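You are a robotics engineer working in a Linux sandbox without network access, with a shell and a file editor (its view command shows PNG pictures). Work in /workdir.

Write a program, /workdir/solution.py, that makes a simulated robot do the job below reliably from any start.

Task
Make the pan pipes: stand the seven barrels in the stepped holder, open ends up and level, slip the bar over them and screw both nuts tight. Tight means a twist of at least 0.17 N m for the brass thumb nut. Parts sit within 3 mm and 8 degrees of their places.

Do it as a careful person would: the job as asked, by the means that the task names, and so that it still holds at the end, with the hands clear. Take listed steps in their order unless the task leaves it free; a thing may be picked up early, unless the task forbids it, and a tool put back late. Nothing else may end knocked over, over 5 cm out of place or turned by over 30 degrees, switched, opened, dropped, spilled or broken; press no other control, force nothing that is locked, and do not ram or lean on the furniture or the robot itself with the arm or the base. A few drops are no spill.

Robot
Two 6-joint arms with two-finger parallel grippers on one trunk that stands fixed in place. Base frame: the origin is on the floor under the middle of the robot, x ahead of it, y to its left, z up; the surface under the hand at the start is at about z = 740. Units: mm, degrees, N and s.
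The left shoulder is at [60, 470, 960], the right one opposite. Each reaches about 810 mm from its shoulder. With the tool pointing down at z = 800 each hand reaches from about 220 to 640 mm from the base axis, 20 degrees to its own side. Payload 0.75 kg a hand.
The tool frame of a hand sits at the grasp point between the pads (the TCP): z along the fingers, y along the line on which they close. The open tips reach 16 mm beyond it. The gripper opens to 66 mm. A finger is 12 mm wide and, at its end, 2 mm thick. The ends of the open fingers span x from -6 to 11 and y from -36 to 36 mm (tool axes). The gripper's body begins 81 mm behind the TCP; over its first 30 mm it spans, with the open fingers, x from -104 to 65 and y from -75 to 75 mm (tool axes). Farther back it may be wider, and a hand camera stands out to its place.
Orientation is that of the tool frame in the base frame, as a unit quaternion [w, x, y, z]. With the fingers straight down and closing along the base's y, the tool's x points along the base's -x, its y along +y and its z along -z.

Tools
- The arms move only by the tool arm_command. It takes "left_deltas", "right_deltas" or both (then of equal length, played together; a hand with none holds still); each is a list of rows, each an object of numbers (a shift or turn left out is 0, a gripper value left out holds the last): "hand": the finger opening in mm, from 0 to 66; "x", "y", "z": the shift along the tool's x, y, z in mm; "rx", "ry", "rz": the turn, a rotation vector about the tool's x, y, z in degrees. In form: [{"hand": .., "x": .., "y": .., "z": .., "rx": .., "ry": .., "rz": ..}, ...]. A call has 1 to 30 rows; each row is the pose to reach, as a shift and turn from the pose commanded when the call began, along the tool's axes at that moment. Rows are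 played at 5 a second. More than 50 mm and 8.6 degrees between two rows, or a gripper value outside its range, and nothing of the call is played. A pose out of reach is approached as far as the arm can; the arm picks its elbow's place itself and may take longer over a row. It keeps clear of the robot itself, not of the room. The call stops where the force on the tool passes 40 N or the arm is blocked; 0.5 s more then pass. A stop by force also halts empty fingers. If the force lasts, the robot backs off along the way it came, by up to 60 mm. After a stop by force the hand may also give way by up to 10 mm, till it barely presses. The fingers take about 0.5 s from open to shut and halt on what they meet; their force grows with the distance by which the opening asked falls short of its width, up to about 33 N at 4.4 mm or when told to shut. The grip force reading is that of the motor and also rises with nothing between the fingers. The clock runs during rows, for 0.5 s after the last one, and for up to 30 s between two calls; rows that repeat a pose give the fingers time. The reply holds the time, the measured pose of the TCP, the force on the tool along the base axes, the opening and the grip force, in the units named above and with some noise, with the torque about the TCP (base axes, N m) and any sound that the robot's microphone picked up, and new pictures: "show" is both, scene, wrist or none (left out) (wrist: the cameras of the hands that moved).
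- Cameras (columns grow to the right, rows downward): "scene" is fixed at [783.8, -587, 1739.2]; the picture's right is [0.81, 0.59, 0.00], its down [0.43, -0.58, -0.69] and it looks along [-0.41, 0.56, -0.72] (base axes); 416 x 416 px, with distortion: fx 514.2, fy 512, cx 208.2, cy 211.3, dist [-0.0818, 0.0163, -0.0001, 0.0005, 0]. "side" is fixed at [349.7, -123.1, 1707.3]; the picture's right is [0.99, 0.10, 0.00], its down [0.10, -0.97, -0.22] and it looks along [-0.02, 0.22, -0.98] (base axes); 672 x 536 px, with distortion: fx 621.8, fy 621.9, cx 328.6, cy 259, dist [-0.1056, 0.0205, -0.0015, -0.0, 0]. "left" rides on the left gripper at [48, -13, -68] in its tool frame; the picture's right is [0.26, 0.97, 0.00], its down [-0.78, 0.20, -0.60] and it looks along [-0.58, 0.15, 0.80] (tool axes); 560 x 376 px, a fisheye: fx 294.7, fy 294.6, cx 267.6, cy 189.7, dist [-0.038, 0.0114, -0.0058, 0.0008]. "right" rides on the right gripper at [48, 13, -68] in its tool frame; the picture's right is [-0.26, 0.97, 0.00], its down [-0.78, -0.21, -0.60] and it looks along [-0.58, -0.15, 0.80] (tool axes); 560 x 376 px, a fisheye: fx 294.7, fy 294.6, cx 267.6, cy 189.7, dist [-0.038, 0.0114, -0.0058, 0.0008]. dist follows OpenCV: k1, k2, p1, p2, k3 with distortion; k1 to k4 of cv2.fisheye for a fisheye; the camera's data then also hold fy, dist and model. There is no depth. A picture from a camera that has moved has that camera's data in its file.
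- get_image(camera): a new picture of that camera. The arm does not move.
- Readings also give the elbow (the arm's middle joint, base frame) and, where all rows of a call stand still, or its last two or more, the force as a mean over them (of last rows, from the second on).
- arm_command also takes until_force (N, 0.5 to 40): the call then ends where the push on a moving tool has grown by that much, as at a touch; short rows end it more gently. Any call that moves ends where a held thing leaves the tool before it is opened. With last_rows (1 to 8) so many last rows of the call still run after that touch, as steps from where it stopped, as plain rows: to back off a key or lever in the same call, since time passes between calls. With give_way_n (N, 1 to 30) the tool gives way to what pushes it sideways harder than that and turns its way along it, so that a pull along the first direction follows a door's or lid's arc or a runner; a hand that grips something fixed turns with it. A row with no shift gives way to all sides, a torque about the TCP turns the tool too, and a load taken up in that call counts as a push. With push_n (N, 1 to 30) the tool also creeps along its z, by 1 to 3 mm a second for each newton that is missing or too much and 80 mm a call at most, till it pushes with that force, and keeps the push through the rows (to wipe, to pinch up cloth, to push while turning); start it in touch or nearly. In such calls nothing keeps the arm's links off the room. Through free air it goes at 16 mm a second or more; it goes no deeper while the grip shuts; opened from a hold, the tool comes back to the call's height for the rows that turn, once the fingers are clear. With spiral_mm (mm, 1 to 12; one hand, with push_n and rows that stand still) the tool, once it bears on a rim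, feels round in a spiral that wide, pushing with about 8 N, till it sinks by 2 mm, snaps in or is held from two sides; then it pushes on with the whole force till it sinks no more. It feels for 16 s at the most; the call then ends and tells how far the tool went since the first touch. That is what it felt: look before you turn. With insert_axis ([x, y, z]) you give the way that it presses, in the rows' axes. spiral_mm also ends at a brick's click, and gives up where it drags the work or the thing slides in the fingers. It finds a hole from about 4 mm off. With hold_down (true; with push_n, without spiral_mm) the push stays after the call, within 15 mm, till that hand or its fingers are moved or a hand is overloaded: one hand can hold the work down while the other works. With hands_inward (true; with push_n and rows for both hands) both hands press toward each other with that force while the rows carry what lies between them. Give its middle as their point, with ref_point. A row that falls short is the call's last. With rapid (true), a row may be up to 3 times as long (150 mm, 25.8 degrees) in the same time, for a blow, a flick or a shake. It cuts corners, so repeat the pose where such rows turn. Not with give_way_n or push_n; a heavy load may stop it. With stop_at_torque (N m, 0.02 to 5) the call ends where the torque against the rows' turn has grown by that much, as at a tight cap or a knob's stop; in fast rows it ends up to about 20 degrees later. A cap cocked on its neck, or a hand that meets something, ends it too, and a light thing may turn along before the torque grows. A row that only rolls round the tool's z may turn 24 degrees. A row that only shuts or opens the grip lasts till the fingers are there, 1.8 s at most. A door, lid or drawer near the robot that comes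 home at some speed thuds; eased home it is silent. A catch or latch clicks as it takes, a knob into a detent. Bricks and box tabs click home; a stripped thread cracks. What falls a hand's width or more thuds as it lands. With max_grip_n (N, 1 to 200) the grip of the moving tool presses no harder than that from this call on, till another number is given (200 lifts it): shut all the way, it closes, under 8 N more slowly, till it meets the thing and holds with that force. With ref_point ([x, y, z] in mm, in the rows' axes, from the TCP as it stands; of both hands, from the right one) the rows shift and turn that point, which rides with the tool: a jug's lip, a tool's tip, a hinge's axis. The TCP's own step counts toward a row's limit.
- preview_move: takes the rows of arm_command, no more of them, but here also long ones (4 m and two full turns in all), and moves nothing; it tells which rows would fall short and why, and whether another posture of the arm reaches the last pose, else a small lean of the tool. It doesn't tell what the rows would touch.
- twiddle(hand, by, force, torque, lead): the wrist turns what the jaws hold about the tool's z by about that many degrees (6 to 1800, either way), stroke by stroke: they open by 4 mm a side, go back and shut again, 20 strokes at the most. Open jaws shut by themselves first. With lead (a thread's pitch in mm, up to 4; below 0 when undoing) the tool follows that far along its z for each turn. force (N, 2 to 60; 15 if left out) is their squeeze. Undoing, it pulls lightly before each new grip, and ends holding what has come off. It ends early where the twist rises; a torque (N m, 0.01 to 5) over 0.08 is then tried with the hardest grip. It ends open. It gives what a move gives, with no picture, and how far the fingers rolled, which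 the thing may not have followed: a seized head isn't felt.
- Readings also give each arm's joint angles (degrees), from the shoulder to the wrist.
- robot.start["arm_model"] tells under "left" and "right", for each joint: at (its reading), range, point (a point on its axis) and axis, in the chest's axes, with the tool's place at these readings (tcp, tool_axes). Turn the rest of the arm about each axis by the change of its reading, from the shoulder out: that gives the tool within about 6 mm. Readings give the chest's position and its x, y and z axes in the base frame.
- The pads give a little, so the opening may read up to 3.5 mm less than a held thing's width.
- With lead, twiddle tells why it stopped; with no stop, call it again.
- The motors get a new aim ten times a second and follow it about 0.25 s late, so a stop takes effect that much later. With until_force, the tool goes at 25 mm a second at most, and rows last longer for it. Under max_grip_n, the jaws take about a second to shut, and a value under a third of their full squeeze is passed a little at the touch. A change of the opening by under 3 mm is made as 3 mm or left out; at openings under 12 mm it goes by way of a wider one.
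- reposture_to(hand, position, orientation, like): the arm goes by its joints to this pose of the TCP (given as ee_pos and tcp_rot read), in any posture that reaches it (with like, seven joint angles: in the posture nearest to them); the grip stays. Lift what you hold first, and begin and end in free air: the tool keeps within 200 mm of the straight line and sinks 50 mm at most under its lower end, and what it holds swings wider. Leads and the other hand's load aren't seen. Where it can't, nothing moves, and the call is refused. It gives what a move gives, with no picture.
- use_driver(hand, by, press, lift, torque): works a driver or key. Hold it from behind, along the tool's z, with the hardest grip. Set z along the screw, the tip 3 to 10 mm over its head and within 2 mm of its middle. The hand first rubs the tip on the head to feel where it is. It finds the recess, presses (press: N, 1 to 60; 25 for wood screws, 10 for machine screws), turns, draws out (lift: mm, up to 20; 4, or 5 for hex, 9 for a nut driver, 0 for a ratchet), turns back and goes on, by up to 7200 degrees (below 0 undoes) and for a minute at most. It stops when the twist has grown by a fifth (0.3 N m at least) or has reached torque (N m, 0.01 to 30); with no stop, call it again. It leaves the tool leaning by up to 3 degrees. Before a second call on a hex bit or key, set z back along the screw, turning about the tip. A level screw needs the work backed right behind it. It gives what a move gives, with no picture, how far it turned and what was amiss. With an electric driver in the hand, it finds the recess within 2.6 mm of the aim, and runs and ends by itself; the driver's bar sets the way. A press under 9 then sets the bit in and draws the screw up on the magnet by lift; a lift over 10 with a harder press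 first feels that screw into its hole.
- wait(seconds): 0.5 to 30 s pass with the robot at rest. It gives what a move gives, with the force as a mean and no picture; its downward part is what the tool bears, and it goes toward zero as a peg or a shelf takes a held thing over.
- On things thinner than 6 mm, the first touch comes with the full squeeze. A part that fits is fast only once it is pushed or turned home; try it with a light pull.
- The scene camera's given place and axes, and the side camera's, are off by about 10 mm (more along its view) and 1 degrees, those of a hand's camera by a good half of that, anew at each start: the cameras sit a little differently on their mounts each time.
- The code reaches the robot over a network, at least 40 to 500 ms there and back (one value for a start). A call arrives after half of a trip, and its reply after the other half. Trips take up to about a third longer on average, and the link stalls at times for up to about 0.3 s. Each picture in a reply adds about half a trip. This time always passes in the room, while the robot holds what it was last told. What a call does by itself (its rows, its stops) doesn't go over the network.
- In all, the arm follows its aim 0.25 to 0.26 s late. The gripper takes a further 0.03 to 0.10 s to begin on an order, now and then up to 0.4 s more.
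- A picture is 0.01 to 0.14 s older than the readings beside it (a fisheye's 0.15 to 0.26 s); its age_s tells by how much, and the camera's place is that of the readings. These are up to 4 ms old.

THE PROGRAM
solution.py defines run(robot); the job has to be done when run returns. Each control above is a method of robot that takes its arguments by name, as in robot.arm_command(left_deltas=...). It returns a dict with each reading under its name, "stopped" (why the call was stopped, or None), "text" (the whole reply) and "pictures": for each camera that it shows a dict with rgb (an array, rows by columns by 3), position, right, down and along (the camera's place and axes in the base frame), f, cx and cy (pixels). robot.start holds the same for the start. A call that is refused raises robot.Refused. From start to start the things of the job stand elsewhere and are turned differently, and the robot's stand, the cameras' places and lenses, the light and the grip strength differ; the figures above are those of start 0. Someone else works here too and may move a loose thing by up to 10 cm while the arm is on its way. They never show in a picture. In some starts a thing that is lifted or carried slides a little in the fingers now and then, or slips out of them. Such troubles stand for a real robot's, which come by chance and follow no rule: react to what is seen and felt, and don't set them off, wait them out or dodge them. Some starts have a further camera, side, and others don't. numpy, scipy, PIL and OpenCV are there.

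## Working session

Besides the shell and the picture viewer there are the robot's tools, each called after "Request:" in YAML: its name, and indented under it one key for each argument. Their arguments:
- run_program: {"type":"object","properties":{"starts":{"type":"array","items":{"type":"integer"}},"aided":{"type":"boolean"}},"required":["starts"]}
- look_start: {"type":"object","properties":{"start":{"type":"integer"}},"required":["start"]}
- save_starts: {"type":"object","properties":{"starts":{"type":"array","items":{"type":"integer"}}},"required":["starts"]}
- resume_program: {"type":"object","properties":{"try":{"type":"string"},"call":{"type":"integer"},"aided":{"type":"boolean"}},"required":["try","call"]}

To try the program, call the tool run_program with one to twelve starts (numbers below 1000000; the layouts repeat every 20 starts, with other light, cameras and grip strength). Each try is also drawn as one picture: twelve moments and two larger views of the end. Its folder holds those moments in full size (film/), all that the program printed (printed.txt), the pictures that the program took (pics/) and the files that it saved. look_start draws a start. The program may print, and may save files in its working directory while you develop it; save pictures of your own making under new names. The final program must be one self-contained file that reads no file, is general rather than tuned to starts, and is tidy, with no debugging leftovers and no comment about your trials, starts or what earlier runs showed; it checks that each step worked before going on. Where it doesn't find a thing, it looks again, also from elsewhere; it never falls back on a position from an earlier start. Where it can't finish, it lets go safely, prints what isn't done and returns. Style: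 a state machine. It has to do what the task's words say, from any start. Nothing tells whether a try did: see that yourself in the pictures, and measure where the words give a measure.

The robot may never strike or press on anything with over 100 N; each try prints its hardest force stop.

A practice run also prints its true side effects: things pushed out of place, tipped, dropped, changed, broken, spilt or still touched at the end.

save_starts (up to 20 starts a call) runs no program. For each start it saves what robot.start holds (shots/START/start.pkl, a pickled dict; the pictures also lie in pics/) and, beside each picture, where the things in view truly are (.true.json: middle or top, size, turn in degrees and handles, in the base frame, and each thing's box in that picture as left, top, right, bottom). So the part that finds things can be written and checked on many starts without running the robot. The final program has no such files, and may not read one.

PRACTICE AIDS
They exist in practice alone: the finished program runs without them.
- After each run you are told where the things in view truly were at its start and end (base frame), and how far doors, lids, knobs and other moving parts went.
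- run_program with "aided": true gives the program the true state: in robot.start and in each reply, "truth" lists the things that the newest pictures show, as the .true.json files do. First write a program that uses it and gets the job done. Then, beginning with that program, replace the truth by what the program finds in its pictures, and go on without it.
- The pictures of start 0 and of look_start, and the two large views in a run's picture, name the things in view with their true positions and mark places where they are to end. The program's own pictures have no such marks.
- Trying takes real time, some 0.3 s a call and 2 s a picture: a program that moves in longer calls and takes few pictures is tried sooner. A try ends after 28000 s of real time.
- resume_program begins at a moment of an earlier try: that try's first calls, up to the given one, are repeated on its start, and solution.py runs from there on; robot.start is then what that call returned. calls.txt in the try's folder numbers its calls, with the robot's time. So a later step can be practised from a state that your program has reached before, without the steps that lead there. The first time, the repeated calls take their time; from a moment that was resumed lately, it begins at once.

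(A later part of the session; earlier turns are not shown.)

```bash
cd /workdir; for r in runs/027_* runs/026_*; do awk -v r=$r '/^==/{st=$2" "$3" "$4} /recheck/{for(i=1;i<=NF;i++) if($i=="match" && $(i+1)<0.55) print r, st, "|", $0}' $r/printed.txt; done | cut -c6-190 | sed 's/  */ /g' | head -70; cat runs/027_*/printed.txt | grep -c recheck
```

```text
027_start1 insert green call | recheck green gain 0.050 match 0.36 d [0. 0. 2.] 0.0deg [45.1 0.6 46.7] z[-0.4 0.1 57.3]
027_start1 inspect bar call | recheck blue gain 0.002 match 0.49 d [0. 0. 1.] 0.0deg [ 45.3 -16.7 55.8] z[-0.1 0. 57.3]
027_start1 inspect bar call | recheck green gain 0.001 match 0.17 d [ 0. 0. -0.5] 0.0deg [45.3 0.3 46.7] z[-0.1 0. 57.3]
027_start1 inspect bar call | recheck red gain 0.001 match 0.35 d [ 0. 0. -0.5] 0.0deg [45.3 51.2 19.1] z[-0.1 0. 57.3]
027_start1 inspect bar call | recheck green gain 0.000 match 0.42 d [0. 0. 0.] 0.0deg [45.1 0.6 46.6] z[-0.1 0.1 57.3]
027_start1 insert bar call | recheck bar gain 0.002 match 0.54 d [ 0. -2. 0.1] 0.6deg hand [ 0. 2.9 -4.5] 4.3
027_start1 insert left nut | recheck left nut gain 0.169 match 0.53 d [ 0. 0. -7.] 0.0deg [ 45.4 87.9 116.5] z[ 0.3 0.1 57.3]
027_start12 pick red call | recheck red gain 0.000 match 0.54 d [0. 0. 0.] 0.0deg [ 59.9 159.8 10.9] z[-0.1 -0.1 57.3]
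027_start12 insert green call | recheck green gain 0.012 match 0.40 d [-0. 0.5 0.9] 5.5deg hand [ 1.6 0. 68.9] -28.6
027_start12 insert green call | recheck green gain 0.047 match 0.45 d [0. 0. 1.5] 0.0deg [44.4 -0.2 45.8] z[-0.2 0.2 57.3]
027_start12 insert purple call | recheck purple gain 0.000 match 0.49 d [0. 0. 0.] 0.0deg hand [ 1.5 -0.1 48.1] -29.0
027_start12 inspect bar call | recheck green gain 0.000 match 0.21 d [0. 0. 0.] 0.0deg [44.8 0.4 46.6] z[-0.1 -0.1 57.3]
027_start12 inspect bar call | recheck green gain 0.000 match 0.43 d [0. 0. 0.] 0.0deg [44.7 0.4 46.6] z[-0.1 -0. 57.3]
027_start12 insert bar call | recheck bar gain 0.007 match 0.52 d [-0. 2.4 -0.8] 0.6deg hand [-0. -0.4 4.9] 18.5
027_start12 insert bar call | recheck bar gain 0.002 match 0.54 d [ 0. 0. -0.5] 0.0deg [ 44.6 0.1 102.6] z[-0.1 0. 57.3]
027_start12 pick left nut | recheck left nut gain 133290.816 match 0.00 d [44. 44. 0.] 0.0deg [-69.7 200.4 11. ] z[ 0. 0. 57.3]
027_start12 pick left nut | recheck left nut gain 0.099 match 0.49 d [2. 0.5 0. ] 16.5deg [ -5.2 235.3 23. ] z[-41.6 39.4 0. ]
027_start13 pick red call | recheck red gain 0.002 match 0.44 d [0. 0. 0.] 4.1deg [ 60.3 159.5 11. ] z[-0.8 0.3 57.3]
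027_start13 insert green call | recheck green gain 0.006 match 0.40 d [0. 0. 1.] 0.0deg [45.3 -0.3 47. ] z[-0.2 -0.1 57.3]
027_start13 inspect bar call | recheck blue gain 0.011 match 0.50 d [0. 0. 0.5] 0.0deg [ 44.5 -17.1 56. ] z[-0.4 0.2 57.3]
027_start13 inspect bar call | recheck green gain 0.009 match 0.13 d [ 0. 0. -0.5] 0.0deg [44.5 -0.1 46.9] z[-0.4 0.2 57.3]
027_start13 inspect bar call | recheck red gain 0.000 match 0.33 d [0. 0. 0.] 0.0deg [44.7 50.8 19.2] z[-0.4 0.2 57.3]
027_start13 inspect bar call | recheck green gain 0.001 match 0.44 d [ 0. 0. -0.5] 0.0deg [44.5 0. 46.9] z[-0.4 0.2 57.3]
027_start13 insert bar call | recheck bar gain 0.009 match 0.52 d [ 0. -0.5 -0.5] 0.6deg hand [-0.1 -1.3 -2.7] 3.0
027_start16 pick red call | recheck red gain 0.011 match 0.43 d [0.5 0.5 0. ] 0.0deg [ 59.9 159.9 10.9] z[-0.3 -0.1 57.3]
027_start16 carry red call | recheck red gain 0.013 match 0.53 d [0. 0. 0.5] 0.5deg hand [ 0.3 0.1 93.8] 0.4
027_start16 insert red call | recheck red gain 0.005 match 0.52 d [ 0.4 0.3 -0. ] 1.0deg hand [ 0.3 0.1 93.9] 0.4
027_start16 insert red call | recheck red gain 0.006 match 0.54 d [ 0. -0. 0.5] 0.5deg hand [ 0.3 0.1 93.9] -0.1
027_start16 insert orange call | recheck orange gain 0.022 match 0.32 d [0. 0.5 0.9] 8.1deg hand [ 2.6 0.1 82. ] -30.4
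027_start16 insert orange call | recheck orange gain 0.023 match 0.54 d [0. 0. 0.5] 0.0deg [44.8 34.3 30.3] z[-0.3 0.4 57.3]
027_start16 pick green call | recheck green gain 0.023 match 0.47 d [0. 0.5 0. ] 0.0deg [ 59.9 219.9 10.9] z[-0. -0.5 57.3]
027_start16 insert green call | recheck green gain 0.008 match 0.43 d [0. 0. 2.] 0.0deg [45.3 -0.8 45.6] z[ 0. -0.5 57.3]
027_start16 inspect bar call | recheck green gain 0.000 match 0.16 d [0. 0. 0.] 0.0deg [45. -0.4 46.4] z[-0.1 -0.1 57.3]
027_start16 inspect bar call | recheck blue gain 0.001 match 0.53 d [0. 0. 1.] 0.0deg [ 45. -17.3 55.4] z[-0.1 -0.1 57.3]
027_start16 inspect bar call | recheck green gain 0.003 match 0.45 d [0. 0. 0.5] 0.0deg [45.1 -0.3 46.4] z[-0.1 -0.1 57.3]
027_start19 pick red call | recheck red gain 0.017 match 0.44 d [0.5 0.5 0. ] 0.0deg [ 60.1 160.1 11. ] z[-0.3 -0.3 57.3]
027_start19 insert red call | recheck red gain 0.006 match 0.48 d [0. 0. 1.] 0.0deg [44.9 51. 19.1] z[-0. -0.1 57.3]
027_start19 insert orange call | recheck orange gain 0.002 match 0.32 d [0. 0. 0.] 0.6deg hand [ 0.2 0. 79.9] -19.0
027_start19 insert orange call | recheck orange gain 0.034 match 0.49 d [0. 0. 1.] 0.0deg [44.8 34.2 30.4] z[-0.1 0.3 57.3]
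027_start19 pick green call | recheck green gain 0.002 match 0.41 d [0.5 0. 0. ] 0.0deg [ 59.5 219.7 10.9] z[-0.3 0.2 57.3]
027_start19 insert green call | recheck green gain 0.082 match 0.52 d [0. 0. 4.] 0.0deg [44.8 0.4 46. ] z[-0.3 0.6 57.3]
027_start19 inspect bar call | recheck green gain 0.000 match 0.31 d [0. 0. 0.] 0.0deg [45. -0.1 46.7] z[-0.1 -0.1 57.3]
027_start19 inspect bar call | recheck green gain 0.001 match 0.44 d [ 0. 0. -0.5] 0.0deg [45. -0.1 46.7] z[-0.1 0. 57.3]
027_start19 insert bar call | recheck bar gain 0.000 match 0.52 d [-0. 2. 0.] 0.0deg hand [ 0.2 -0.5 -1.9] 0.7
027_start19 insert bar call | recheck bar gain 0.002 match 0.49 d [0. 0. 1.5] 0.0deg [ 44.2 0.1 103.7] z[-0.3 0. 57.3]
027_start19 pick right nut | recheck right nut gain 0.080 match 0.04 d [1. 0.5 0. ] 16.5deg [ 39.1 -282.2 0.1] z[ 0.1 -0. 57.3]
027_start2 pick red call | recheck red gain 0.000 match 0.51 d [0. 0. 0.] 0.0deg [ 59.9 160. 10.9] z[-0.1 -0.1 57.3]
027_start2 carry red call | recheck red gain 0.006 match 0.54 d [ 0.1 -0.1 -0.5] 0.0deg hand [ 1.7 -0. 88.3] -9.5
027_start2 insert red call | recheck red gain 0.004 match 0.51 d [ 0.1 -0.1 -1. ] 1.6deg hand [ 1.7 -0. 88.3] -9.5
027_start2 insert red call | recheck red gain 0.012 match 0.51 d [-0.4 0.3 -0.1] 0.5deg hand [ 1.7 -0. 88.3] -9.5
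027_start2 insert red call | recheck red gain 0.002 match 0.45 d [0. 0. 1.5] 0.0deg [45. 51.2 18.4] z[-0.3 0.3 57.3]
027_start2 insert green call | recheck green gain 0.012 match 0.45 d [-0. -0. 0.] 4.1deg hand [ 1.7 0. 65.6] -18.8
027_start2 insert green call | recheck green gain 0.013 match 0.36 d [0. 0. 1.] 0.0deg [44.8 -0.1 46.7] z[ 0.1 0. 57.3]
027_start2 inspect bar call | recheck green gain 0.000 match 0.23 d [0. 0. 0.] 0.0deg [44.7 -0. 46.8] z[-0.2 -0.1 57.3]
027_start2 inspect bar call | recheck green gain 0.000 match 0.47 d [0. 0. 0.] 0.0deg [44.6 0. 46.7] z[-0.2 -0. 57.3]
027_start2 insert bar call | recheck bar gain 0.002 match 0.52 d [ 0. 0. -0.5] 0.0deg [ 45.2 -0.3 102.7] z[-0.1 0.3 57.3]
026_start1 pick red call | recheck red gain 0.015 match 0.48 d [0.5 0.5 0. ] 4.1deg [ 60.2 159.8 11. ] z[-0.6 0. 57.3]
026_start1 pick orange call | recheck orange gain 0.089 match 0.03 d [-1. -1. 0.] 0.0deg [ 0.7 -189.4 11. ] z[-0. 0. 57.3]
026_start10 pick red call | recheck red gain 0.003 match 0.39 d [0. 0. 0.] 4.1deg [ 60.3 159.3 10.9] z[-0.4 0.3 57.3]
026_start10 carry red call | recheck red gain 0.000 match 0.44 d [0. 0. 0.] 0.0deg hand [-0.3 0.1 93. ] 0.0
026_start10 insert red call | recheck red gain 0.000 match 0.47 d [0. 0. 0.] 0.0deg hand [-0.3 0.1 93. ] -0.1
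026_start10 insert red call | recheck red gain 0.003 match 0.49 d [0.5 0. 0. ] 0.0deg hand [-0.3 0.1 93. ] -0.3
026_start10 pick orange call | recheck orange gain 0.051 match 0.39 d [-1.5 0.5 -0. ] 1.2deg [ 1.4 -190.2 10.9] z[-0.3 0.1 57.3]
026_start10 pick green call | recheck green gain 0.008 match 0.35 d [0. 0.5 0. ] 5.5deg [ 60. 219.9 10.8] z[-0.1 -0.5 57.3]
026_start10 insert green call | recheck green gain 0.056 match 0.53 d [0. 0. 3.] 0.0deg [45.3 0.9 45.8] z[-0.3 0.6 57.3]
026_start10 inspect bar call | recheck green gain 0.001 match 0.19 d [ 0. 0. -0.5] 0.0deg [44.9 -0.3 46.6] z[-0. -0.1 57.3]
026_start10 inspect bar call | recheck green gain 0.000 match 0.35 d [0. 0. 0.] 0.0deg [45. -0.3 46.6] z[-0.1 0. 57.3]
026_start11 pick red call | recheck red gain 0.015 match 0.46 d [0.5 0.5 0. ] 0.0deg [ 60.2 160.3 11. ] z[-0.3 -0.4 57.3]
026_start11 insert red call | recheck red gain 0.022 match 0.46 d [0. 0. 2.] 0.0deg [45.1 50.6 18.4] z[ 0.2 0.3 57.3]
026_start11 insert orange call | recheck orange gain 0.000 match 0.41 d [0. 0. 0.] 0.0deg hand [ 2.2 0. 78.2] -29.2
555
```

```bash
cd /workdir && wc -l src/*.py exp/dev.py && cat mk.sh && cat src/geo.py src/kin.py
```

```text
  207 src/arm.py
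  122 src/blob.py
  139 src/geo.py
  464 src/job.py
   46 src/kin.py
   97 src/kit.py
  260 src/plan.py
  195 src/track.py
  153 src/world.py
  122 exp/dev.py
 1805 total
#!/bin/bash
# mk.sh final | mk.sh [extra files] (dev build)
cd /workdir; S="src/geo.py src/kin.py src/track.py src/kit.py src/world.py src/blob.py src/arm.py src/plan.py src/job.py"
if [ "$1" = final ]; then cat $S > solution.py; else cat $S exp/dev.py "$@" > solution.py; fi
python3 -c "exec(open('solution.py').read())"
import collections
import itertools
import math

import cv2
import numpy as np
from scipy.spatial.transform import Rotation

DEG = math.pi / 180
UP = np.array([0, 0, 1.0])


# ---------------------------------------------------------------- geometry

def unit(v):
    v = np.asarray(v, float)
    return v / np.maximum(np.linalg.norm(v, axis=-1, keepdims=True), 1e-12)


def rot(vector):
    return Rotation.from_rotvec(vector).as_matrix()


def rotvec(matrix):
    return Rotation.from_matrix(matrix).as_rotvec()


def frame(turn=None, place=(0, 0, 0)):
    pose = np.eye(4)
    pose[:3, 3] = place
    if turn is not None:
        pose[:3, :3] = turn
    return pose


def shifted(x=0.0, y=0.0, z=0.0):
    return frame(None, (x, y, z))


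def yawed(angle, place=(0, 0, 0)):
    return frame(rot([0, 0, angle]), place)


def squared_up(axes, place):
    u, _, vt = np.linalg.svd(np.array(axes, float).T)
    return frame(u @ vt, place)


def inv(pose):
    return frame(pose[:3, :3].T, -pose[:3, :3].T @ pose[:3, 3])


def apply(pose, points):
    return np.asarray(points, float) @ pose[:3, :3].T + pose[:3, 3]


def twist(step):
    return frame(rot(step[3:]), step[:3])


def adjoint(pose):
    turn = pose[:3, :3]
    return np.block([[turn, np.cross(pose[:3, 3], turn.T).T], [0 * turn, turn]])


def difference(a, b):
    """Shift and turn that lead from pose a to pose b, in the axes that both are given in."""
    return np.r_[b[:3, 3] - a[:3, 3], rotvec(b[:3, :3] @ a[:3, :3].T)]


def line(a, b, pace, turn=3 * DEG):
    """Evenly spaced poses from a (left out) to b."""
    way = difference(a, b)
    count = max(1, math.ceil(np.linalg.norm(way[:3]) / pace), math.ceil(np.linalg.norm(way[3:]) / turn))
    return [frame(rot(way[3:] * k / count) @ a[:3, :3], a[:3, 3] + way[:3] * k / count) for k in range(1, count + 1)]


def angle_between(a, b):
    return math.acos(np.clip(unit(a) @ unit(b), -1, 1))


def tilt_of(pose):
    return math.acos(np.clip(pose[2, 2], -1, 1))


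def sample(image, pixels):
    if not pixels.size:
        return np.zeros(pixels.shape[:-1] + image.shape[2:])
    flat = pixels.reshape(len(pixels), -1, 2).astype(np.float32)
    values = cv2.remap(image, flat[..., 0], flat[..., 1], cv2.INTER_LINEAR, borderMode=cv2.BORDER_REPLICATE)
    return values.reshape(pixels.shape[:-1] + image.shape[2:])


class View:
    """One picture with its lens."""

    def __init__(self, picture):
        self.rgb = np.asarray(picture['rgb'], np.float32)
        self.focus = np.array([picture['f'], picture.get('fy', picture['f'])])
        self.centre = np.array([picture['cx'], picture['cy']])
        self.k = np.array(picture.get('dist', [0] * 5), float)
        self.fisheye = picture.get('model') == 'fisheye'
        self.given = squared_up([picture['right'], picture['down'], picture['along']], picture['position'])

    def bend(self, s):
        return 1 + s * (self.k[0] + s * (self.k[1] + s * (self.k[2] + s * self.k[3])))

    def project(self, p):
        if self.fisheye:
            r = np.maximum(np.hypot(p[..., 0], p[..., 1]), 1e-9)
            angle = np.arctan2(r, p[..., 2])
            return p[..., :2] * (angle * self.bend(angle ** 2) / r)[..., None] * self.focus + self.centre
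        k, x, y = self.k, p[..., 0] / p[..., 2], p[..., 1] / p[..., 2]
        s = x * x + y * y
        g = 1 + s * (k[0] + s * (k[1] + s * k[4]))
        bent = [x * g + 2 * k[2] * x * y + k[3] * (s + 2 * x * x), y * g + k[2] * (s + 2 * y * y) + 2 * k[3] * x * y]
        return np.stack(bent, -1) * self.focus + self.centre

    def rays(self, pixels):
        q = (np.asarray(pixels, float) - self.centre) / self.focus
        if self.fisheye:
            angle = r = np.maximum(np.linalg.norm(q, axis=-1), 1e-9)
            for _ in range(6):
                angle = r / self.bend(angle ** 2)
            return np.concatenate([q * (np.sin(angle) / r)[..., None], np.cos(angle)[..., None]], -1)
        p = np.concatenate([q, np.ones(q.shape[:-1] + (1,))], -1)
        for _ in range(6):
            p[..., :2] += q - (self.project(p) - self.centre) / self.focus
        return unit(p)

    def glare(self, pixels):
        return sample(self.rgb, pixels)[..., :2].min(-1) > 243

    def sees(self, p):
        pixels, size = self.project(p), np.array(self.rgb.shape[1::-1])
        inside = (pixels > 5).all(-1) & (pixels < size - 6).all(-1)
        return inside & (p[..., 2] > 5) & (unit(p)[..., 2] > (.56 if self.fisheye else .7))


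class Chain:
    """Kinematics of one arm in the base frame."""

    def __init__(self, model, chest):
        self.used = [i for i, axis in enumerate(model['axis']) if np.linalg.norm(axis) > .5]
        self.zero = np.radians(model['at'])[self.used]
        self.limits = np.radians(model['range'])[self.used]
        self.axes = unit(np.array(model['axis'])[self.used])
        self.points = np.array(model['point'])[self.used] + chest
        self.tool = squared_up(model['tool_axes'], np.array(model['tcp']) + chest)
        self.shoulder, self.wrist = self.points[1], apply(inv(self.tool), self.points[4])
        upper = self.points[2] - self.shoulder
        self.upper, self.fore = np.linalg.norm(upper), np.linalg.norm(self.points[4] - self.points[2])
        self.crook = math.atan2(upper @ np.cross(self.axes[1], UP), upper[2]) - self.zero[1]

    def forward(self, q):
        """The tool's pose and its Jacobian."""
        turn, place, axes, points = np.eye(3), np.zeros(3), [], []
        for step, axis, point in zip(rot(self.axes * (q - self.zero)[:, None]), self.axes, self.points):
            axes.append(turn @ axis)
            points.append(turn @ point + place)
            turn = turn @ step
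            place = points[-1] - turn @ point
        pose = frame(turn, place) @ self.tool
        return pose, np.vstack([np.cross(axes, pose[:3, 3] - points).T, np.transpose(axes)])

    def backward(self, goals):
        """Joint angles for many tool poses, elbow up. The arm is straight for those that are too far."""
        way = goals[:, :3, :3] @ self.wrist + goals[:, :3, 3] - self.shoulder
        a, b, c = self.upper, self.fore, np.linalg.norm(way, axis=1)
        swing = np.arctan2(way[:, 1], way[:, 0])
        lift = np.arccos(way[:, 2] / c) - np.arccos(np.clip((a * a + c * c - b * b) / (2 * a * c), -1, 1))
        bend = np.arccos(np.clip((c * c - a * a - b * b) / (2 * a * b), -1, 1))
        m = Rotation.from_euler('ZY', np.c_[swing, lift + bend]).inv().as_matrix() @ goals[:, :3, :3]
        sign = np.sign(self.axes[0, 2])
        return np.c_[sign * swing, lift - self.crook, bend + self.crook, sign * np.arctan2(m[:, 1, 2], m[:, 0, 2]),
                     np.arccos(np.clip(m[:, 2, 2], -1, 1)), sign * np.arctan2(m[:, 2, 1], -m[:, 2, 0])]

    def solve(self, goal):
        q = self.backward(goal[None])[0]
        for _ in range(2):
            pose, jacobian = self.forward(q)
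            q = q + np.clip(np.linalg.lstsq(jacobian, difference(pose, goal), rcond=None)[0], -.02, .02)
        return q
```

```bash
cd /workdir && cat src/arm.py src/plan.py
```

```text
# ---------------------------------------------------------------- one arm

RANDOM = np.random.default_rng(0)
HALF_WIDTH = 500
TOUCH = 4


class Trouble(Exception):
    """A step did not work out."""


class Stopped(Trouble):
    """The robot ended a move early."""


class Friction:
    """Many guesses at each joint's dead band: it stands still while its lag behind its aim is within sag +- play."""

    GUESSES = 400
    NOISE = np.array([.05, .1, .15, .08, .12, .1]) * DEG

    def __init__(self):
        self.play = np.array([.33, .88, .54, .18, .22, .3]) * DEG * RANDOM.lognormal(0, .15, (self.GUESSES, 6))
        self.sag = RANDOM.normal(0, 6 * self.NOISE, self.play.shape)

    def motion(self, lag, count=GUESSES):
        """How far the joints move, by each guess, when they are given this lag."""
        return lag - np.clip(lag, (self.sag - self.play)[:count], (self.sag + self.play)[:count])

    def learn(self, lag, motion, drift):
        self.sag += RANDOM.normal(0, drift * self.NOISE, self.sag.shape)
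        self.play *= RANDOM.lognormal(0, .01, self.play.shape)
        odds = (1 + ((self.motion(lag) - motion) / self.NOISE) ** 2 / 4) ** -2.5
        picks = np.stack([RANDOM.choice(self.GUESSES, self.GUESSES, p=p) for p in (odds / odds.sum(0)).T], 1)
        self.sag, self.play = np.take_along_axis(self.sag, picks, 0), np.take_along_axis(self.play, picks, 0)


class Arm:
    """Moves the true tool frame through poses in the board's frame, making up for joint offsets and friction."""

    def __init__(self, robot, world, side):
        self.robot, self.world, self.side = robot, world, side
        self.chain = Chain(robot.start['arm_model'][side], np.array(robot.start['chest position']))
        self.low, self.high = (self.chain.limits + [8 * DEG, -8 * DEG]).T
        self.low[2:5] = self.chain.crook + 21 * DEG, -120 * DEG, 20 * DEG
        self.high[2:4] = 145 * DEG, 120 * DEG
        self.friction = Friction()
        self.read(robot.start)
        self.lose_aim()
        self.q_seen = self.q
        self.bias = world.add(np.zeros(6), np.array([1.5, 1.5, 2, 3, 3, 3]) * DEG)
        self.slack = world.add(np.eye(4), spread(0, 0))
        self.mount = world.add(inv(self.aim) @ self.view.given, spread((5, 5, 10), .5))

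    def read(self, reply):
        w, x, y, z = reply[self.side + '_tcp_rot']
        told = frame(Rotation.from_quat([x, y, z, w]).as_matrix(), reply[self.side + '_ee_pos'])
        q = np.radians(reply[self.side + '_joint angles'])[self.chain.used]
        pose, jacobian = self.chain.forward(q)
        weighted = jacobian.T / spread(.1, .04) ** 2
        self.q = q + np.linalg.solve(weighted @ jacobian + np.eye(6) / (.04 * DEG) ** 2, weighted @ difference(pose, told))
        self.width, self.push = reply[self.side + '_grip_width'], reply[self.side + '_force'][2]
        if self.side in reply['pictures']:
            self.view = View(reply['pictures'][self.side])

    def lose_aim(self):
        self.aim = self.chain.forward(self.q)[0]

    def tool(self, q=None):
        pose = self.chain.forward((self.q if q is None else q) + self.bias.pose)[0]
        return inv(self.world.site.pose) @ pose @ self.slack.pose

    def camera(self):
        return self.tool() @ self.mount.pose

    def joints(self, pose):
        """Joint readings at which the tool truly has this pose."""
        return self.chain.solve(self.world.site.pose @ pose @ inv(self.slack.pose)) - self.bias.pose

    def postures(self, poses):
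        """The same, roughly, for many poses."""
        return self.chain.backward(self.world.site.pose @ poses) - self.bias.pose

    def room(self, q):
        """Degrees left to the nearest end of a joint's comfortable range."""
        return np.minimum(q - self.low, self.high - q).min(-1) / DEG

    def allows(self, q):
        return self.room(q) > -7

    def strain(self, poses, give=0):
        """How awkward each of many poses is; inf where it is out of reach or sticks out at the robot's side."""
        room, sideways = self.room(self.postures(poses)), (self.world.site.pose @ poses)[:, 1]
        inside = np.maximum(abs(sideways[:, 3]), abs(sideways @ (*self.chain.wrist, 1))) < HALF_WIDTH + give
        return np.where((room > -give) & inside, np.maximum(1 - room / 15, 0) ** 2, np.inf)

    def command(self, poses, hand=None, look=False, **options):
        """Pass through these commanded poses, in as many calls as that takes."""
        steps = [step for a, b in zip([self.aim] + poses, poses) for step in line(a, b, 48, 8.4 * DEG)]
        while steps:
            start, rows, step = inv(self.aim), [], np.zeros(6)
            while steps and len(rows) < 30 and np.linalg.norm(step[3:]) < 169 * DEG:
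                self.aim = steps.pop(0)
                step = difference(np.eye(4), start @ self.aim)
                rows.append(dict(zip(('x', 'y', 'z', 'rx', 'ry', 'rz'), np.r_[step[:3], step[3:] / DEG].tolist())))
                if hand is not None:
                    rows[-1]['hand'] = float(hand)
            reply = self.robot.arm_command(**{self.side + '_deltas': rows}, **options,
                                           show='wrist' if look and not steps else 'none')
            self.read(reply)
            if reply['stopped'] or 'out of reach' in reply['text']:
                self.lose_aim()
                raise Stopped(reply['stopped'] or f'the {self.side} arm fell short')

    def aims(self, path, pressing=False):
        """Commanded poses for joint readings: each joint leads by the friction that it has to overcome.

        When pressing, the shoulder always leads downward, so that the hand never pulls up on what it holds.
        """
        sag, play = self.friction.sag.mean(0), self.friction.play.mean(0)
        heading, aims = np.clip((self.chain.solve(self.aim) - self.q - sag) / play, -1, 1), []
        for last, q in zip([self.q] + path, path):
            heading = np.clip(heading + (q - last) / (.12 * DEG), -1, 1)
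            heading[1] = 1 if pressing else heading[1]
            aims.append(self.chain.forward(q + sag + play * heading)[0])
        return aims

    def play(self, path, hold=0, **options):
        """Follow joint readings through free air."""
        aims = self.aims(path)
        self.command(aims + aims[-1:] * hold, **options)
        self.friction.learn(self.chain.solve(self.aim) - self.q, 0, 2.5)

    def path(self, poses):
        path = [self.joints(pose) for pose in poses]
        if not self.allows(np.array(path)).all():
            raise Trouble(f'the {self.side} arm does not reach')
        return path

    def slide(self, pose, pace, **options):
        """Go straight to a pose, by so many mm a row."""
        self.play(self.path(line(self.tool(), pose, pace)), **options)

    def glide(self, poses, **options):
        """Follow poses with something in the grip that is fast to the work."""
        self.command(self.aims(self.path(poses), pressing=True), **options)

    def sweep(self, goal):
        """The joints' shortest way to these readings, easing in and out."""
        way = difference(self.tool(), self.tool(goal))
        count = 2 + math.ceil(max(np.linalg.norm(way[:3]) / 20, np.linalg.norm(way[3:]) / (4.5 * DEG),
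                                  abs(goal - self.q).sum() / (9 * DEG)))
        return [self.q + (goal - self.q) * (1 - math.cos(k * math.pi / count)) / 2 for k in range(1, count + 1)]

    def still(self, rows=1, **options):
        self.command([self.aim] * rows, **options)

    def ease(self, point, shift, urge):
        """Shift a point of the tool frame, slowly and with the commanded orientation untouched.

        That is the steadiest way to move. Of many trial commands, the one is sent that does best against friction;
        urge is the weight of falling short in height against a miss sideways.
        """
        site, start = self.world.site.pose, self.q
        pose, jacobian = self.chain.forward(start + self.bias.pose)
        effect = jacobian[:3] + np.cross(jacobian[3:].T, pose[:3, :3] @ point).T
        steer, lag = np.linalg.inv(self.chain.forward(start)[1])[:, :3], self.chain.solve(self.aim) - start
        wanted = site[:3, :3] @ shift
        best = wanted + RANDOM.normal(0, 6, (16, 1, 3))
        for size in (4, 3, 2, 1, .5, .3):
            trials = np.concatenate([best, best + RANDOM.normal(0, size, (16, 40, 3))], 1)
            misses = self.friction.motion(lag + (trials @ steer.T)[:, :, None], 40) @ effect.T - wanted
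            costs = (misses ** 2 @ (1, 1, urge) + .3 * np.minimum(misses[..., 2], 0) ** 2).mean(2)
            costs += .002 * ((trials - wanted) ** 2).sum(2)
            best = np.take_along_axis(trials, costs.argmin(1)[:, None, None], 1)
        best = best[costs.min(1).argmin(), 0]
        self.command(line(self.aim, shifted(*best) @ self.aim, 1.5))
        self.friction.learn(self.chain.solve(self.aim) - start, self.q - start, .4)

    def descend(self, point, goal, tolerance=np.inf, rim=-np.inf, feels=4):
        """Bring a point of the tool frame down to goal in even steps, and in short ones past a rim of this height.

        Where it bears on something it feels about with a light push. Returns the miss sideways; inf if held up.
        """
        stalls = trims = touches = 0
        for _ in range(50):
            gap, touching = apply(self.tool(), point) - goal, self.push > TOUCH
            arrived = gap[2] < 1.5 + max(1.5 * touching, .5 * stalls)
            if arrived and (np.hypot(*gap[:2]) < tolerance or trims == 4 or touching):
                return np.hypot(*gap[:2])
            if stalls == 4 or touches == feels:
                break
            step, aside = max(gap[2], 0) / max(1, round(gap[2] / 7)), np.zeros(3)
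            if gap[2] > rim - 2.5:
                step = min(step, max(gap[2] - rim + 1.5, 2.5))
            if touching:
                step = np.clip((TOUCH + 3 - self.push) / 1.5, -2, 1.5)
                aside = apply(yawed(2.4 * touches), (.6 * math.sqrt(touches), 0, 0))
            self.ease(point, aside - gap * (1, 1, 0) - step * UP, .2 * 4 ** stalls)
            sunk = gap[2] - apply(self.tool(), point)[2] + goal[2]
            stalls = stalls + 1 if sunk < step / 3 and not arrived and self.push <= TOUCH else 0
            trims, touches = trims + arrived, touches + touching
        self.ease(point, 3 * UP, 1)
        return np.inf

    def look(self):
        self.view = View(self.robot.get_image(camera=self.side)['pictures'][self.side])
# ---------------------------------------------------------------- choosing hand poses

SAFE_Z = 146.0
MARGINS = (1, 4, 8)
PAD = np.array([3.6, 0, 12.5])
BASE_SLAB = box('steel', (-200, 185), (-700, 700), (740, 845))
ROLLS = np.array([yawed(angle) for angle in np.radians(np.arange(0, 360, 15))])


def hand_pose(place, azimuth, tilt=0.0):
    """Fingers down, the camera on the side away from azimuth; with tilt they point toward azimuth."""
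    return yawed(azimuth, place) @ frame(rot([0, -tilt, 0]) @ np.diag([-1.0, 1, -1]))


def hand_outline(width):
    """Points on the hand in the tool frame, each with the index of the margin that it keeps."""
    groups = [grid((-22, 2, 26), np.linspace(-76, 76, 9), (-79, -101), [2]),
              grid((-45, -65, -85, -104), (-22, 0, 22), [-98], [2]), grid([-116], (-22, 0, 22), [-120], [2]),
              grid((-35, 0, 35), (-35, 0, 35), np.arange(-120, -240, -28), [2])]
    groups += [grid([x], (-25, 0, 25), [z], [2]) for x, z in ((42, -62), (56, -66), (66, -82), (65, -108))]
    for z in (15.4, 10, 4, -3, -11, -20, -30, -42, -55, -68):
        low, high, inner, outer = (np.interp(-z, (-15.4, 25, 50), ends) for ends in
                                   ((-1.4, -16, -25), (8.6, 16.2, 28), (0, 4, 4), (1.6, 20.5, 25)))
        ys = np.outer((-1, 1), width / 2 + np.array([inner, outer])).ravel()
        groups.append(grid(np.linspace(low, high, 4), ys, [z], [int(z < 0)]))
    points = np.vstack(groups)
    return points[:, :3], points[:, 3].astype(int)


def along_axis(axis, place):
    """A frame with this z axis and a level y axis."""
    side = unit(np.cross(UP, axis)) if abs(axis[2]) < .99999 else np.array([0, 1.0, 0])
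    return frame(np.stack([np.cross(side, axis), side, axis], 1), place)


class Piece:
    """How a part is held and where it belongs. A grip is a tool pose in the part's frame, with a cost."""

    def __init__(self, solids, seat, lead_in, width, grips, homes, drops=(0,), symmetric=True, steepest=90):
        self.solids, self.seat, self.lead_in, self.width, self.symmetric = solids, seat, lead_in, width, symmetric
        self.grips, self.grip_costs = (np.array(column) for column in zip(*grips))
        self.homes, self.drops, self.steepest = homes, drops, steepest
        self.rolls = ROLLS if symmetric else ROLLS[:1]
        self.corners = np.vstack([solid.corners for solid in solids])
        self.middle = (self.corners.min(0) + self.corners.max(0)) / 2
        self.radius = np.linalg.norm(self.corners - self.middle, axis=1).max()
        self.opening, self.parted, self.small = width + 16, width + 8, bool(self.radius < 20)
        headings = range(0, 360, 15) if symmetric else range(-90, 90, 10)
        angles = [(0, 0), (0, 180 * symmetric)] + list(itertools.product(headings, (45, 90, 135) if symmetric else (0, 90)))
        self.attitudes = Rotation.from_euler('ZY', angles, degrees=True).as_matrix()

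    def bottom(self, pose):
        return apply(pose, self.corners)[:, 2].min()

    def pinched(self, pose):
        """This pose in the tool frame as the pads set it right: square to them and midway between them."""
        on_axis = np.array([0, 0, apply(inv(pose), PAD)[2]])
        if self.symmetric:
            axis = unit(pose[:3, 2] * (1, 0, 1))
            turn = np.stack([np.cross((0, 1, 0), axis), (0, 1, 0), axis], 1)
        else:
            turn = rot(np.cross(pose[:3, 0], (0, np.sign(pose[1, 0]), 0))) @ pose[:3, :3]
        return frame(turn, apply(pose, on_axis) * (1, 0, 1)) @ shifted(*-on_axis)

    def resting(self, axis, place):
        """Its pose with this axis, its middle over place and its lowest point at that height."""
        pose = along_axis(axis, place) @ shifted(*-self.middle)
        return shifted(z=place[2] - self.bottom(pose)) @ pose


def end_on(tilt):
    """The cost of a grip from which the hand's camera looks along a barrel and so can't see it lean."""
    return 3 * math.exp(-((tilt + 36) / 18) ** 2)


def all_pieces():
    pieces = {}
    for name in reversed(BARRELS):
        length, x, y = BARRELS[name]
        grips = [(hand_pose((0, 0, length - below), 0, tilt * DEG) @ shifted(-PAD[0], 0, -8), cost + end_on(tilt))
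                 for below, cost in ((12, 0), (6, .4)) for tilt in range(-130, 131, 10)]
        pieces[name] = Piece(barrel_solids(name), shifted(*hole_mouth(name) - UP * HOLE_DEPTH), HOLE_DEPTH, 12, grips,
                             [(shifted(x, y, BOARD_TOP), 'fit', SOCKET_TOP - BOARD_TOP)], (2, 9, 16))
    grips = [(hand_pose((0, 0, z), azimuth * DEG, tilt * DEG) @ shifted(*-PAD), cost)
             for z, cost in ((3.5, 0), (5.5, .2)) for azimuth in (-90, 90) for tilt in range(-35, 36, 5)]
    pieces['bar'] = Piece(bar_solids(), shifted(z=POST_TOP), STUD_TOP - POST_TOP, 27.6, grips, [(shifted(*BAR_AT), 'lay')], symmetric=False)
    grips = [(hand_pose((0, 0, z), 0, tilt * DEG) @ shifted(*-PAD), cost)
             for z, cost in ((5, 0), (7, .1), (9, .2)) for tilt in range(-180, 180, 10)]
    for name, y in NUTS.items():
        pieces[name] = Piece(nut_solids(), shifted(0, y, STUD_TOP - 6), 6, 23.7, grips, [], steepest=36)
    return pieces


PIECES = all_pieces()


class Terrain:
    """The heights of all that stands about, in cells of a millimetre. give loosens the margins of a plan."""

    HALF = 700

    def __init__(self, world, without=None, give=0):
        self.give = give
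        tops = [apply(inv(world.site.pose), BASE_SLAB.corners)]
        for name, part in world.parts.items():
            if part.known and not part.arm and name != without:
                tops += [apply(part.pose, solid.corners) for solid in part.solids]
        self.heights = np.zeros((2 * self.HALF, 2 * self.HALF), np.uint8)
        for corners in sorted(tops, key=lambda corners: corners[:, 2].max()):
            outline = cv2.convexHull(np.rint(corners[:, :2] + self.HALF).astype(np.int32))
            cv2.fillConvexPoly(self.heights, outline, round(corners[:, 2].max()))
        discs = [cv2.getStructuringElement(cv2.MORPH_ELLIPSE, (2 * m + 3, 2 * m + 3)) for m in MARGINS]
        self.padded = np.array([cv2.dilate(self.heights, disc) + m for disc, m in zip(discs, MARGINS)])

    def cells(self, points):
        cells = np.clip(np.rint(points[..., :2] + self.HALF).astype(int), 0, 2 * self.HALF - 1)
        return cells[..., 1], cells[..., 0]

    def under(self, points):
        return self.heights[self.cells(points)]

    def clearance(self, tools, width):
        """For each tool pose, the hand's least height over the padded terrain and its lowest point."""
        points, margins = hand_outline(width)
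        points = points @ tools[:, :3, :3].transpose(0, 2, 1) + tools[:, None, :3, 3]
        return (points[..., 2] - self.padded[(margins, *self.cells(points))]).min(1), points[..., 2].min(1)

    def rate(self, arm, tools, width, load_bottom=np.inf):
        """The cost of bringing the hand straight down to each of these poses; inf where that can't be done."""
        cost = arm.strain(tools, 2 * self.give)
        reached = np.isfinite(cost)
        tools = tools[reached]
        clearance, lowest = self.clearance(tools, width)
        raised = tools.copy()
        raised[:, 2, 3] += np.maximum(SAFE_Z - np.minimum(lowest, load_bottom), 0)
        leaning = (np.arccos(np.clip(-tools[:, 2, 2], -1, 1)) / (45 * DEG)) ** 2 + 10 * tools[:, 2, 1] ** 2
        cost[reached] += np.where(clearance < -self.give, np.inf, .5 * arm.strain(raised, 2 * self.give) + leaning)
        cost[reached] += np.maximum(-clearance, 0)
        return cost

    def free_spots(self, radius):
        """Level places on the board with this much room round them, spread out."""
        room = cv2.distanceTransform((self.heights == BOARD_TOP).astype(np.uint8), cv2.DIST_L2, 5)
        places, spots = grid(range(-100, 101, 10), range(-250, 251, 10), [BOARD_TOP]), []
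        for place in places[np.argsort(-room[self.cells(places)])]:
            if room[self.cells(place)] >= radius and all(np.linalg.norm(place - spot) > 70 for spot in spots):
                spots.append(place)
        return spots[:8]


class Berth:
    """A pose at which a part is taken or let go, and the cheapest way to have it there for each arm and grip.

    Its kind is take, lay (on a level place) or fit (into something, the last lead_in mm of the way).
    """

    def __init__(self, terrain, arms, piece, grips, pose, kind, lead_in=0):
        self.pose, self.lead_in, self.final = pose, lead_in, False
        if kind == 'fit':
            ways = [(shifted(z=drop) @ roll, drop / 25) for drop in piece.drops for roll in piece.rolls
                    if drop <= max(lead_in - 8, 0)]
        else:
            leans = (0, -14, 14) if kind == 'lay' and piece.small else (0,)
            ways = [(roll @ frame(rot([0, lean * DEG, 0]), piece.middle) @ shifted(*-piece.middle), abs(lean) / 20)
                    for lean in leans for roll in piece.rolls]
        poses, extra = (np.array(column) for column in zip(*ways))
        poses = pose @ poses
        if kind == 'lay':
            poses[:, 2, 3] += [piece.bottom(pose) - piece.bottom(way) for way in poses]
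        tools = (poses @ grips[:, None]).reshape(-1, 4, 4)
        width = piece.opening if kind == 'take' else piece.parted
        costs = np.array([terrain.rate(arm, tools, width, piece.bottom(pose)) for arm in arms])
        steepest = (piece.steepest if kind == 'fit' else 53) + 3 * terrain.give
        costs[:, -tools[:, 2, 2] < math.cos(steepest * DEG)] = np.inf
        costs = costs.reshape(len(arms), len(grips), len(ways)) + extra
        self.costs, self.ways = costs.min(2), (inv(pose) @ poses)[costs.argmin(2)]


def rests(terrain, piece):
    """Where and how a part may be set down for a new grip."""
    axes = [roll[:3, 0] for roll in ROLLS[::3]] + [UP] * piece.small if piece.symmetric else []
    poses = [piece.resting(axis, spot) for spot in terrain.free_spots(22) for axis in axes]
    return piece.homes + [(pose, 'lay') for pose in poses if (terrain.under(apply(pose, piece.corners)) == BOARD_TOP).all()]


def route(terrain, arms, piece, seat, start, holder=None):
    """The first move on the cheapest way to the seat, by way of rests if need be.

    start is the part's pose: at rest, or in the tool frame of the arm holder. Returns the arm, its tool pose in the
    frame of start, the berth to go to and the part's pose in the berth's frame.
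    """
    def berth(*place, grips=piece.grips):
        return Berth(terrain, arms, piece, grips, *place)

    if holder:
        grips, first = inv(start)[None], np.array([[0 if arm is holder else np.inf] for arm in arms])
    else:
        take = berth(start, 'take')
        grips, first = piece.grips, take.costs + piece.grip_costs
    places, to_go = [(seat, 'fit', piece.lead_in)], np.zeros(1)
    puts = [berth(*places[0], grips=grips)]
    if np.isinf(first + puts[0].costs + to_go).all():
        places += rests(terrain, piece)
        puts += [berth(*place, grips=grips) for place in places[1:]]
        takes = [berth(place[0], 'take').costs + piece.grip_costs for place in places[1:]]
        later = [berth(*place) for place in places] if holder else puts
        moves = np.array([[(costs + put.costs).min() + 10 for put in later] for costs in takes]).reshape(-1, len(places))
        to_go = np.r_[to_go, np.full(len(takes), 100 if holder else np.inf)]
        for _ in range(3):
            to_go[1:] = np.minimum(to_go[1:], (moves + to_go).min(1))
    costs = np.array([first + put.costs + rest for put, rest in zip(puts, to_go)])
    if np.isinf(costs).all():
        raise Trouble('no grip takes it there')
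    put, arm, grip = np.unravel_index(costs.argmin(), costs.shape)
    puts[put].final = put == 0
    return arms[arm], grips[grip] if holder else take.ways[arm, grip] @ grips[grip], puts[put], puts[put].ways[arm, grip]


def longest_stroke(terrain, arms, piece, seated):
    """The arm, the tilt and the falling azimuths of the longest clockwise turn that can be given to a nut."""
    azimuths, best = np.radians(np.arange(360, -360, -4)), (0, None, None, None)
    for arm, tilt in itertools.product(arms, np.radians([0, 8, -8, 14, -14, 20, -20, 26, -26, 32, -32])):
        tools = np.array([turning_pose(seated, azimuth, tilt) for azimuth in azimuths])
        free, roomy = (np.isfinite(terrain.rate(arm, tools, width)) for width in (piece.width, piece.parted))
        runs = np.cumsum(~free)
        for run in set(runs[roomy]):
            first, last = np.flatnonzero(roomy & (runs == run))[[0, -1]]
            worth = (last - first) / (1 + abs(tilt) / (20 * DEG))
            if worth > best[0]:
                best = (worth, arm, tilt, azimuths[first:last + 1])
    if best[0] < 3:
        raise Trouble('no hand has room to turn it')
    return best[1:]


def turning_pose(place, azimuth, tilt):
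    return hand_pose(place + 7 * UP + 4 * abs(math.sin(tilt)) * UP, azimuth, tilt) @ shifted(*-PAD)


def viewpoint(terrain, arms, target, scenery, avoid=(), floor=SAFE_Z):
    """The arm and the tool pose, no lower than floor, that show a point best, and not from the directions in avoid."""
    best = (np.inf, None, None)
    for arm in arms:
        tools = np.array([hand_pose((0, 0, 0), azimuth * DEG, tilt * DEG)
                          for azimuth in range(0, 360, 15) for tilt in (-30, -15, 0, 15, 30, 45)])
        sights = tools[:, :3, :3] @ unit(arm.mount.pose[:3, 2] + (0, 0, 1))
        eyes = tools[:, :3, :3] @ arm.mount.pose[:3, 3]
        distances = (floor - terrain.clearance(tools, 66)[1] + eyes[:, 2] - target[2]) / -sights[:, 2]
        distances = np.maximum(distances, 130)
        tools[:, :3, 3] = target - sights * distances[:, None] - eyes
        hidden = cast([(shifted(*-target) @ pose, solids) for pose, solids in scenery], -sights)[0]
        costs = arm.strain(tools) + distances / 100 + 4 * np.isfinite(hidden) + 6 * (sights[:, 2] + .85) ** 2
        costs += abs(arm.postures(tools) - arm.q).sum(1) * .1
        for sight in avoid:
            costs += 3 * np.exp((sights @ sight - 1) / .15)
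        if costs.min() < best[0]:
            best = (costs.min(), arm, tools[costs.argmin()])
    return best[1:]
```

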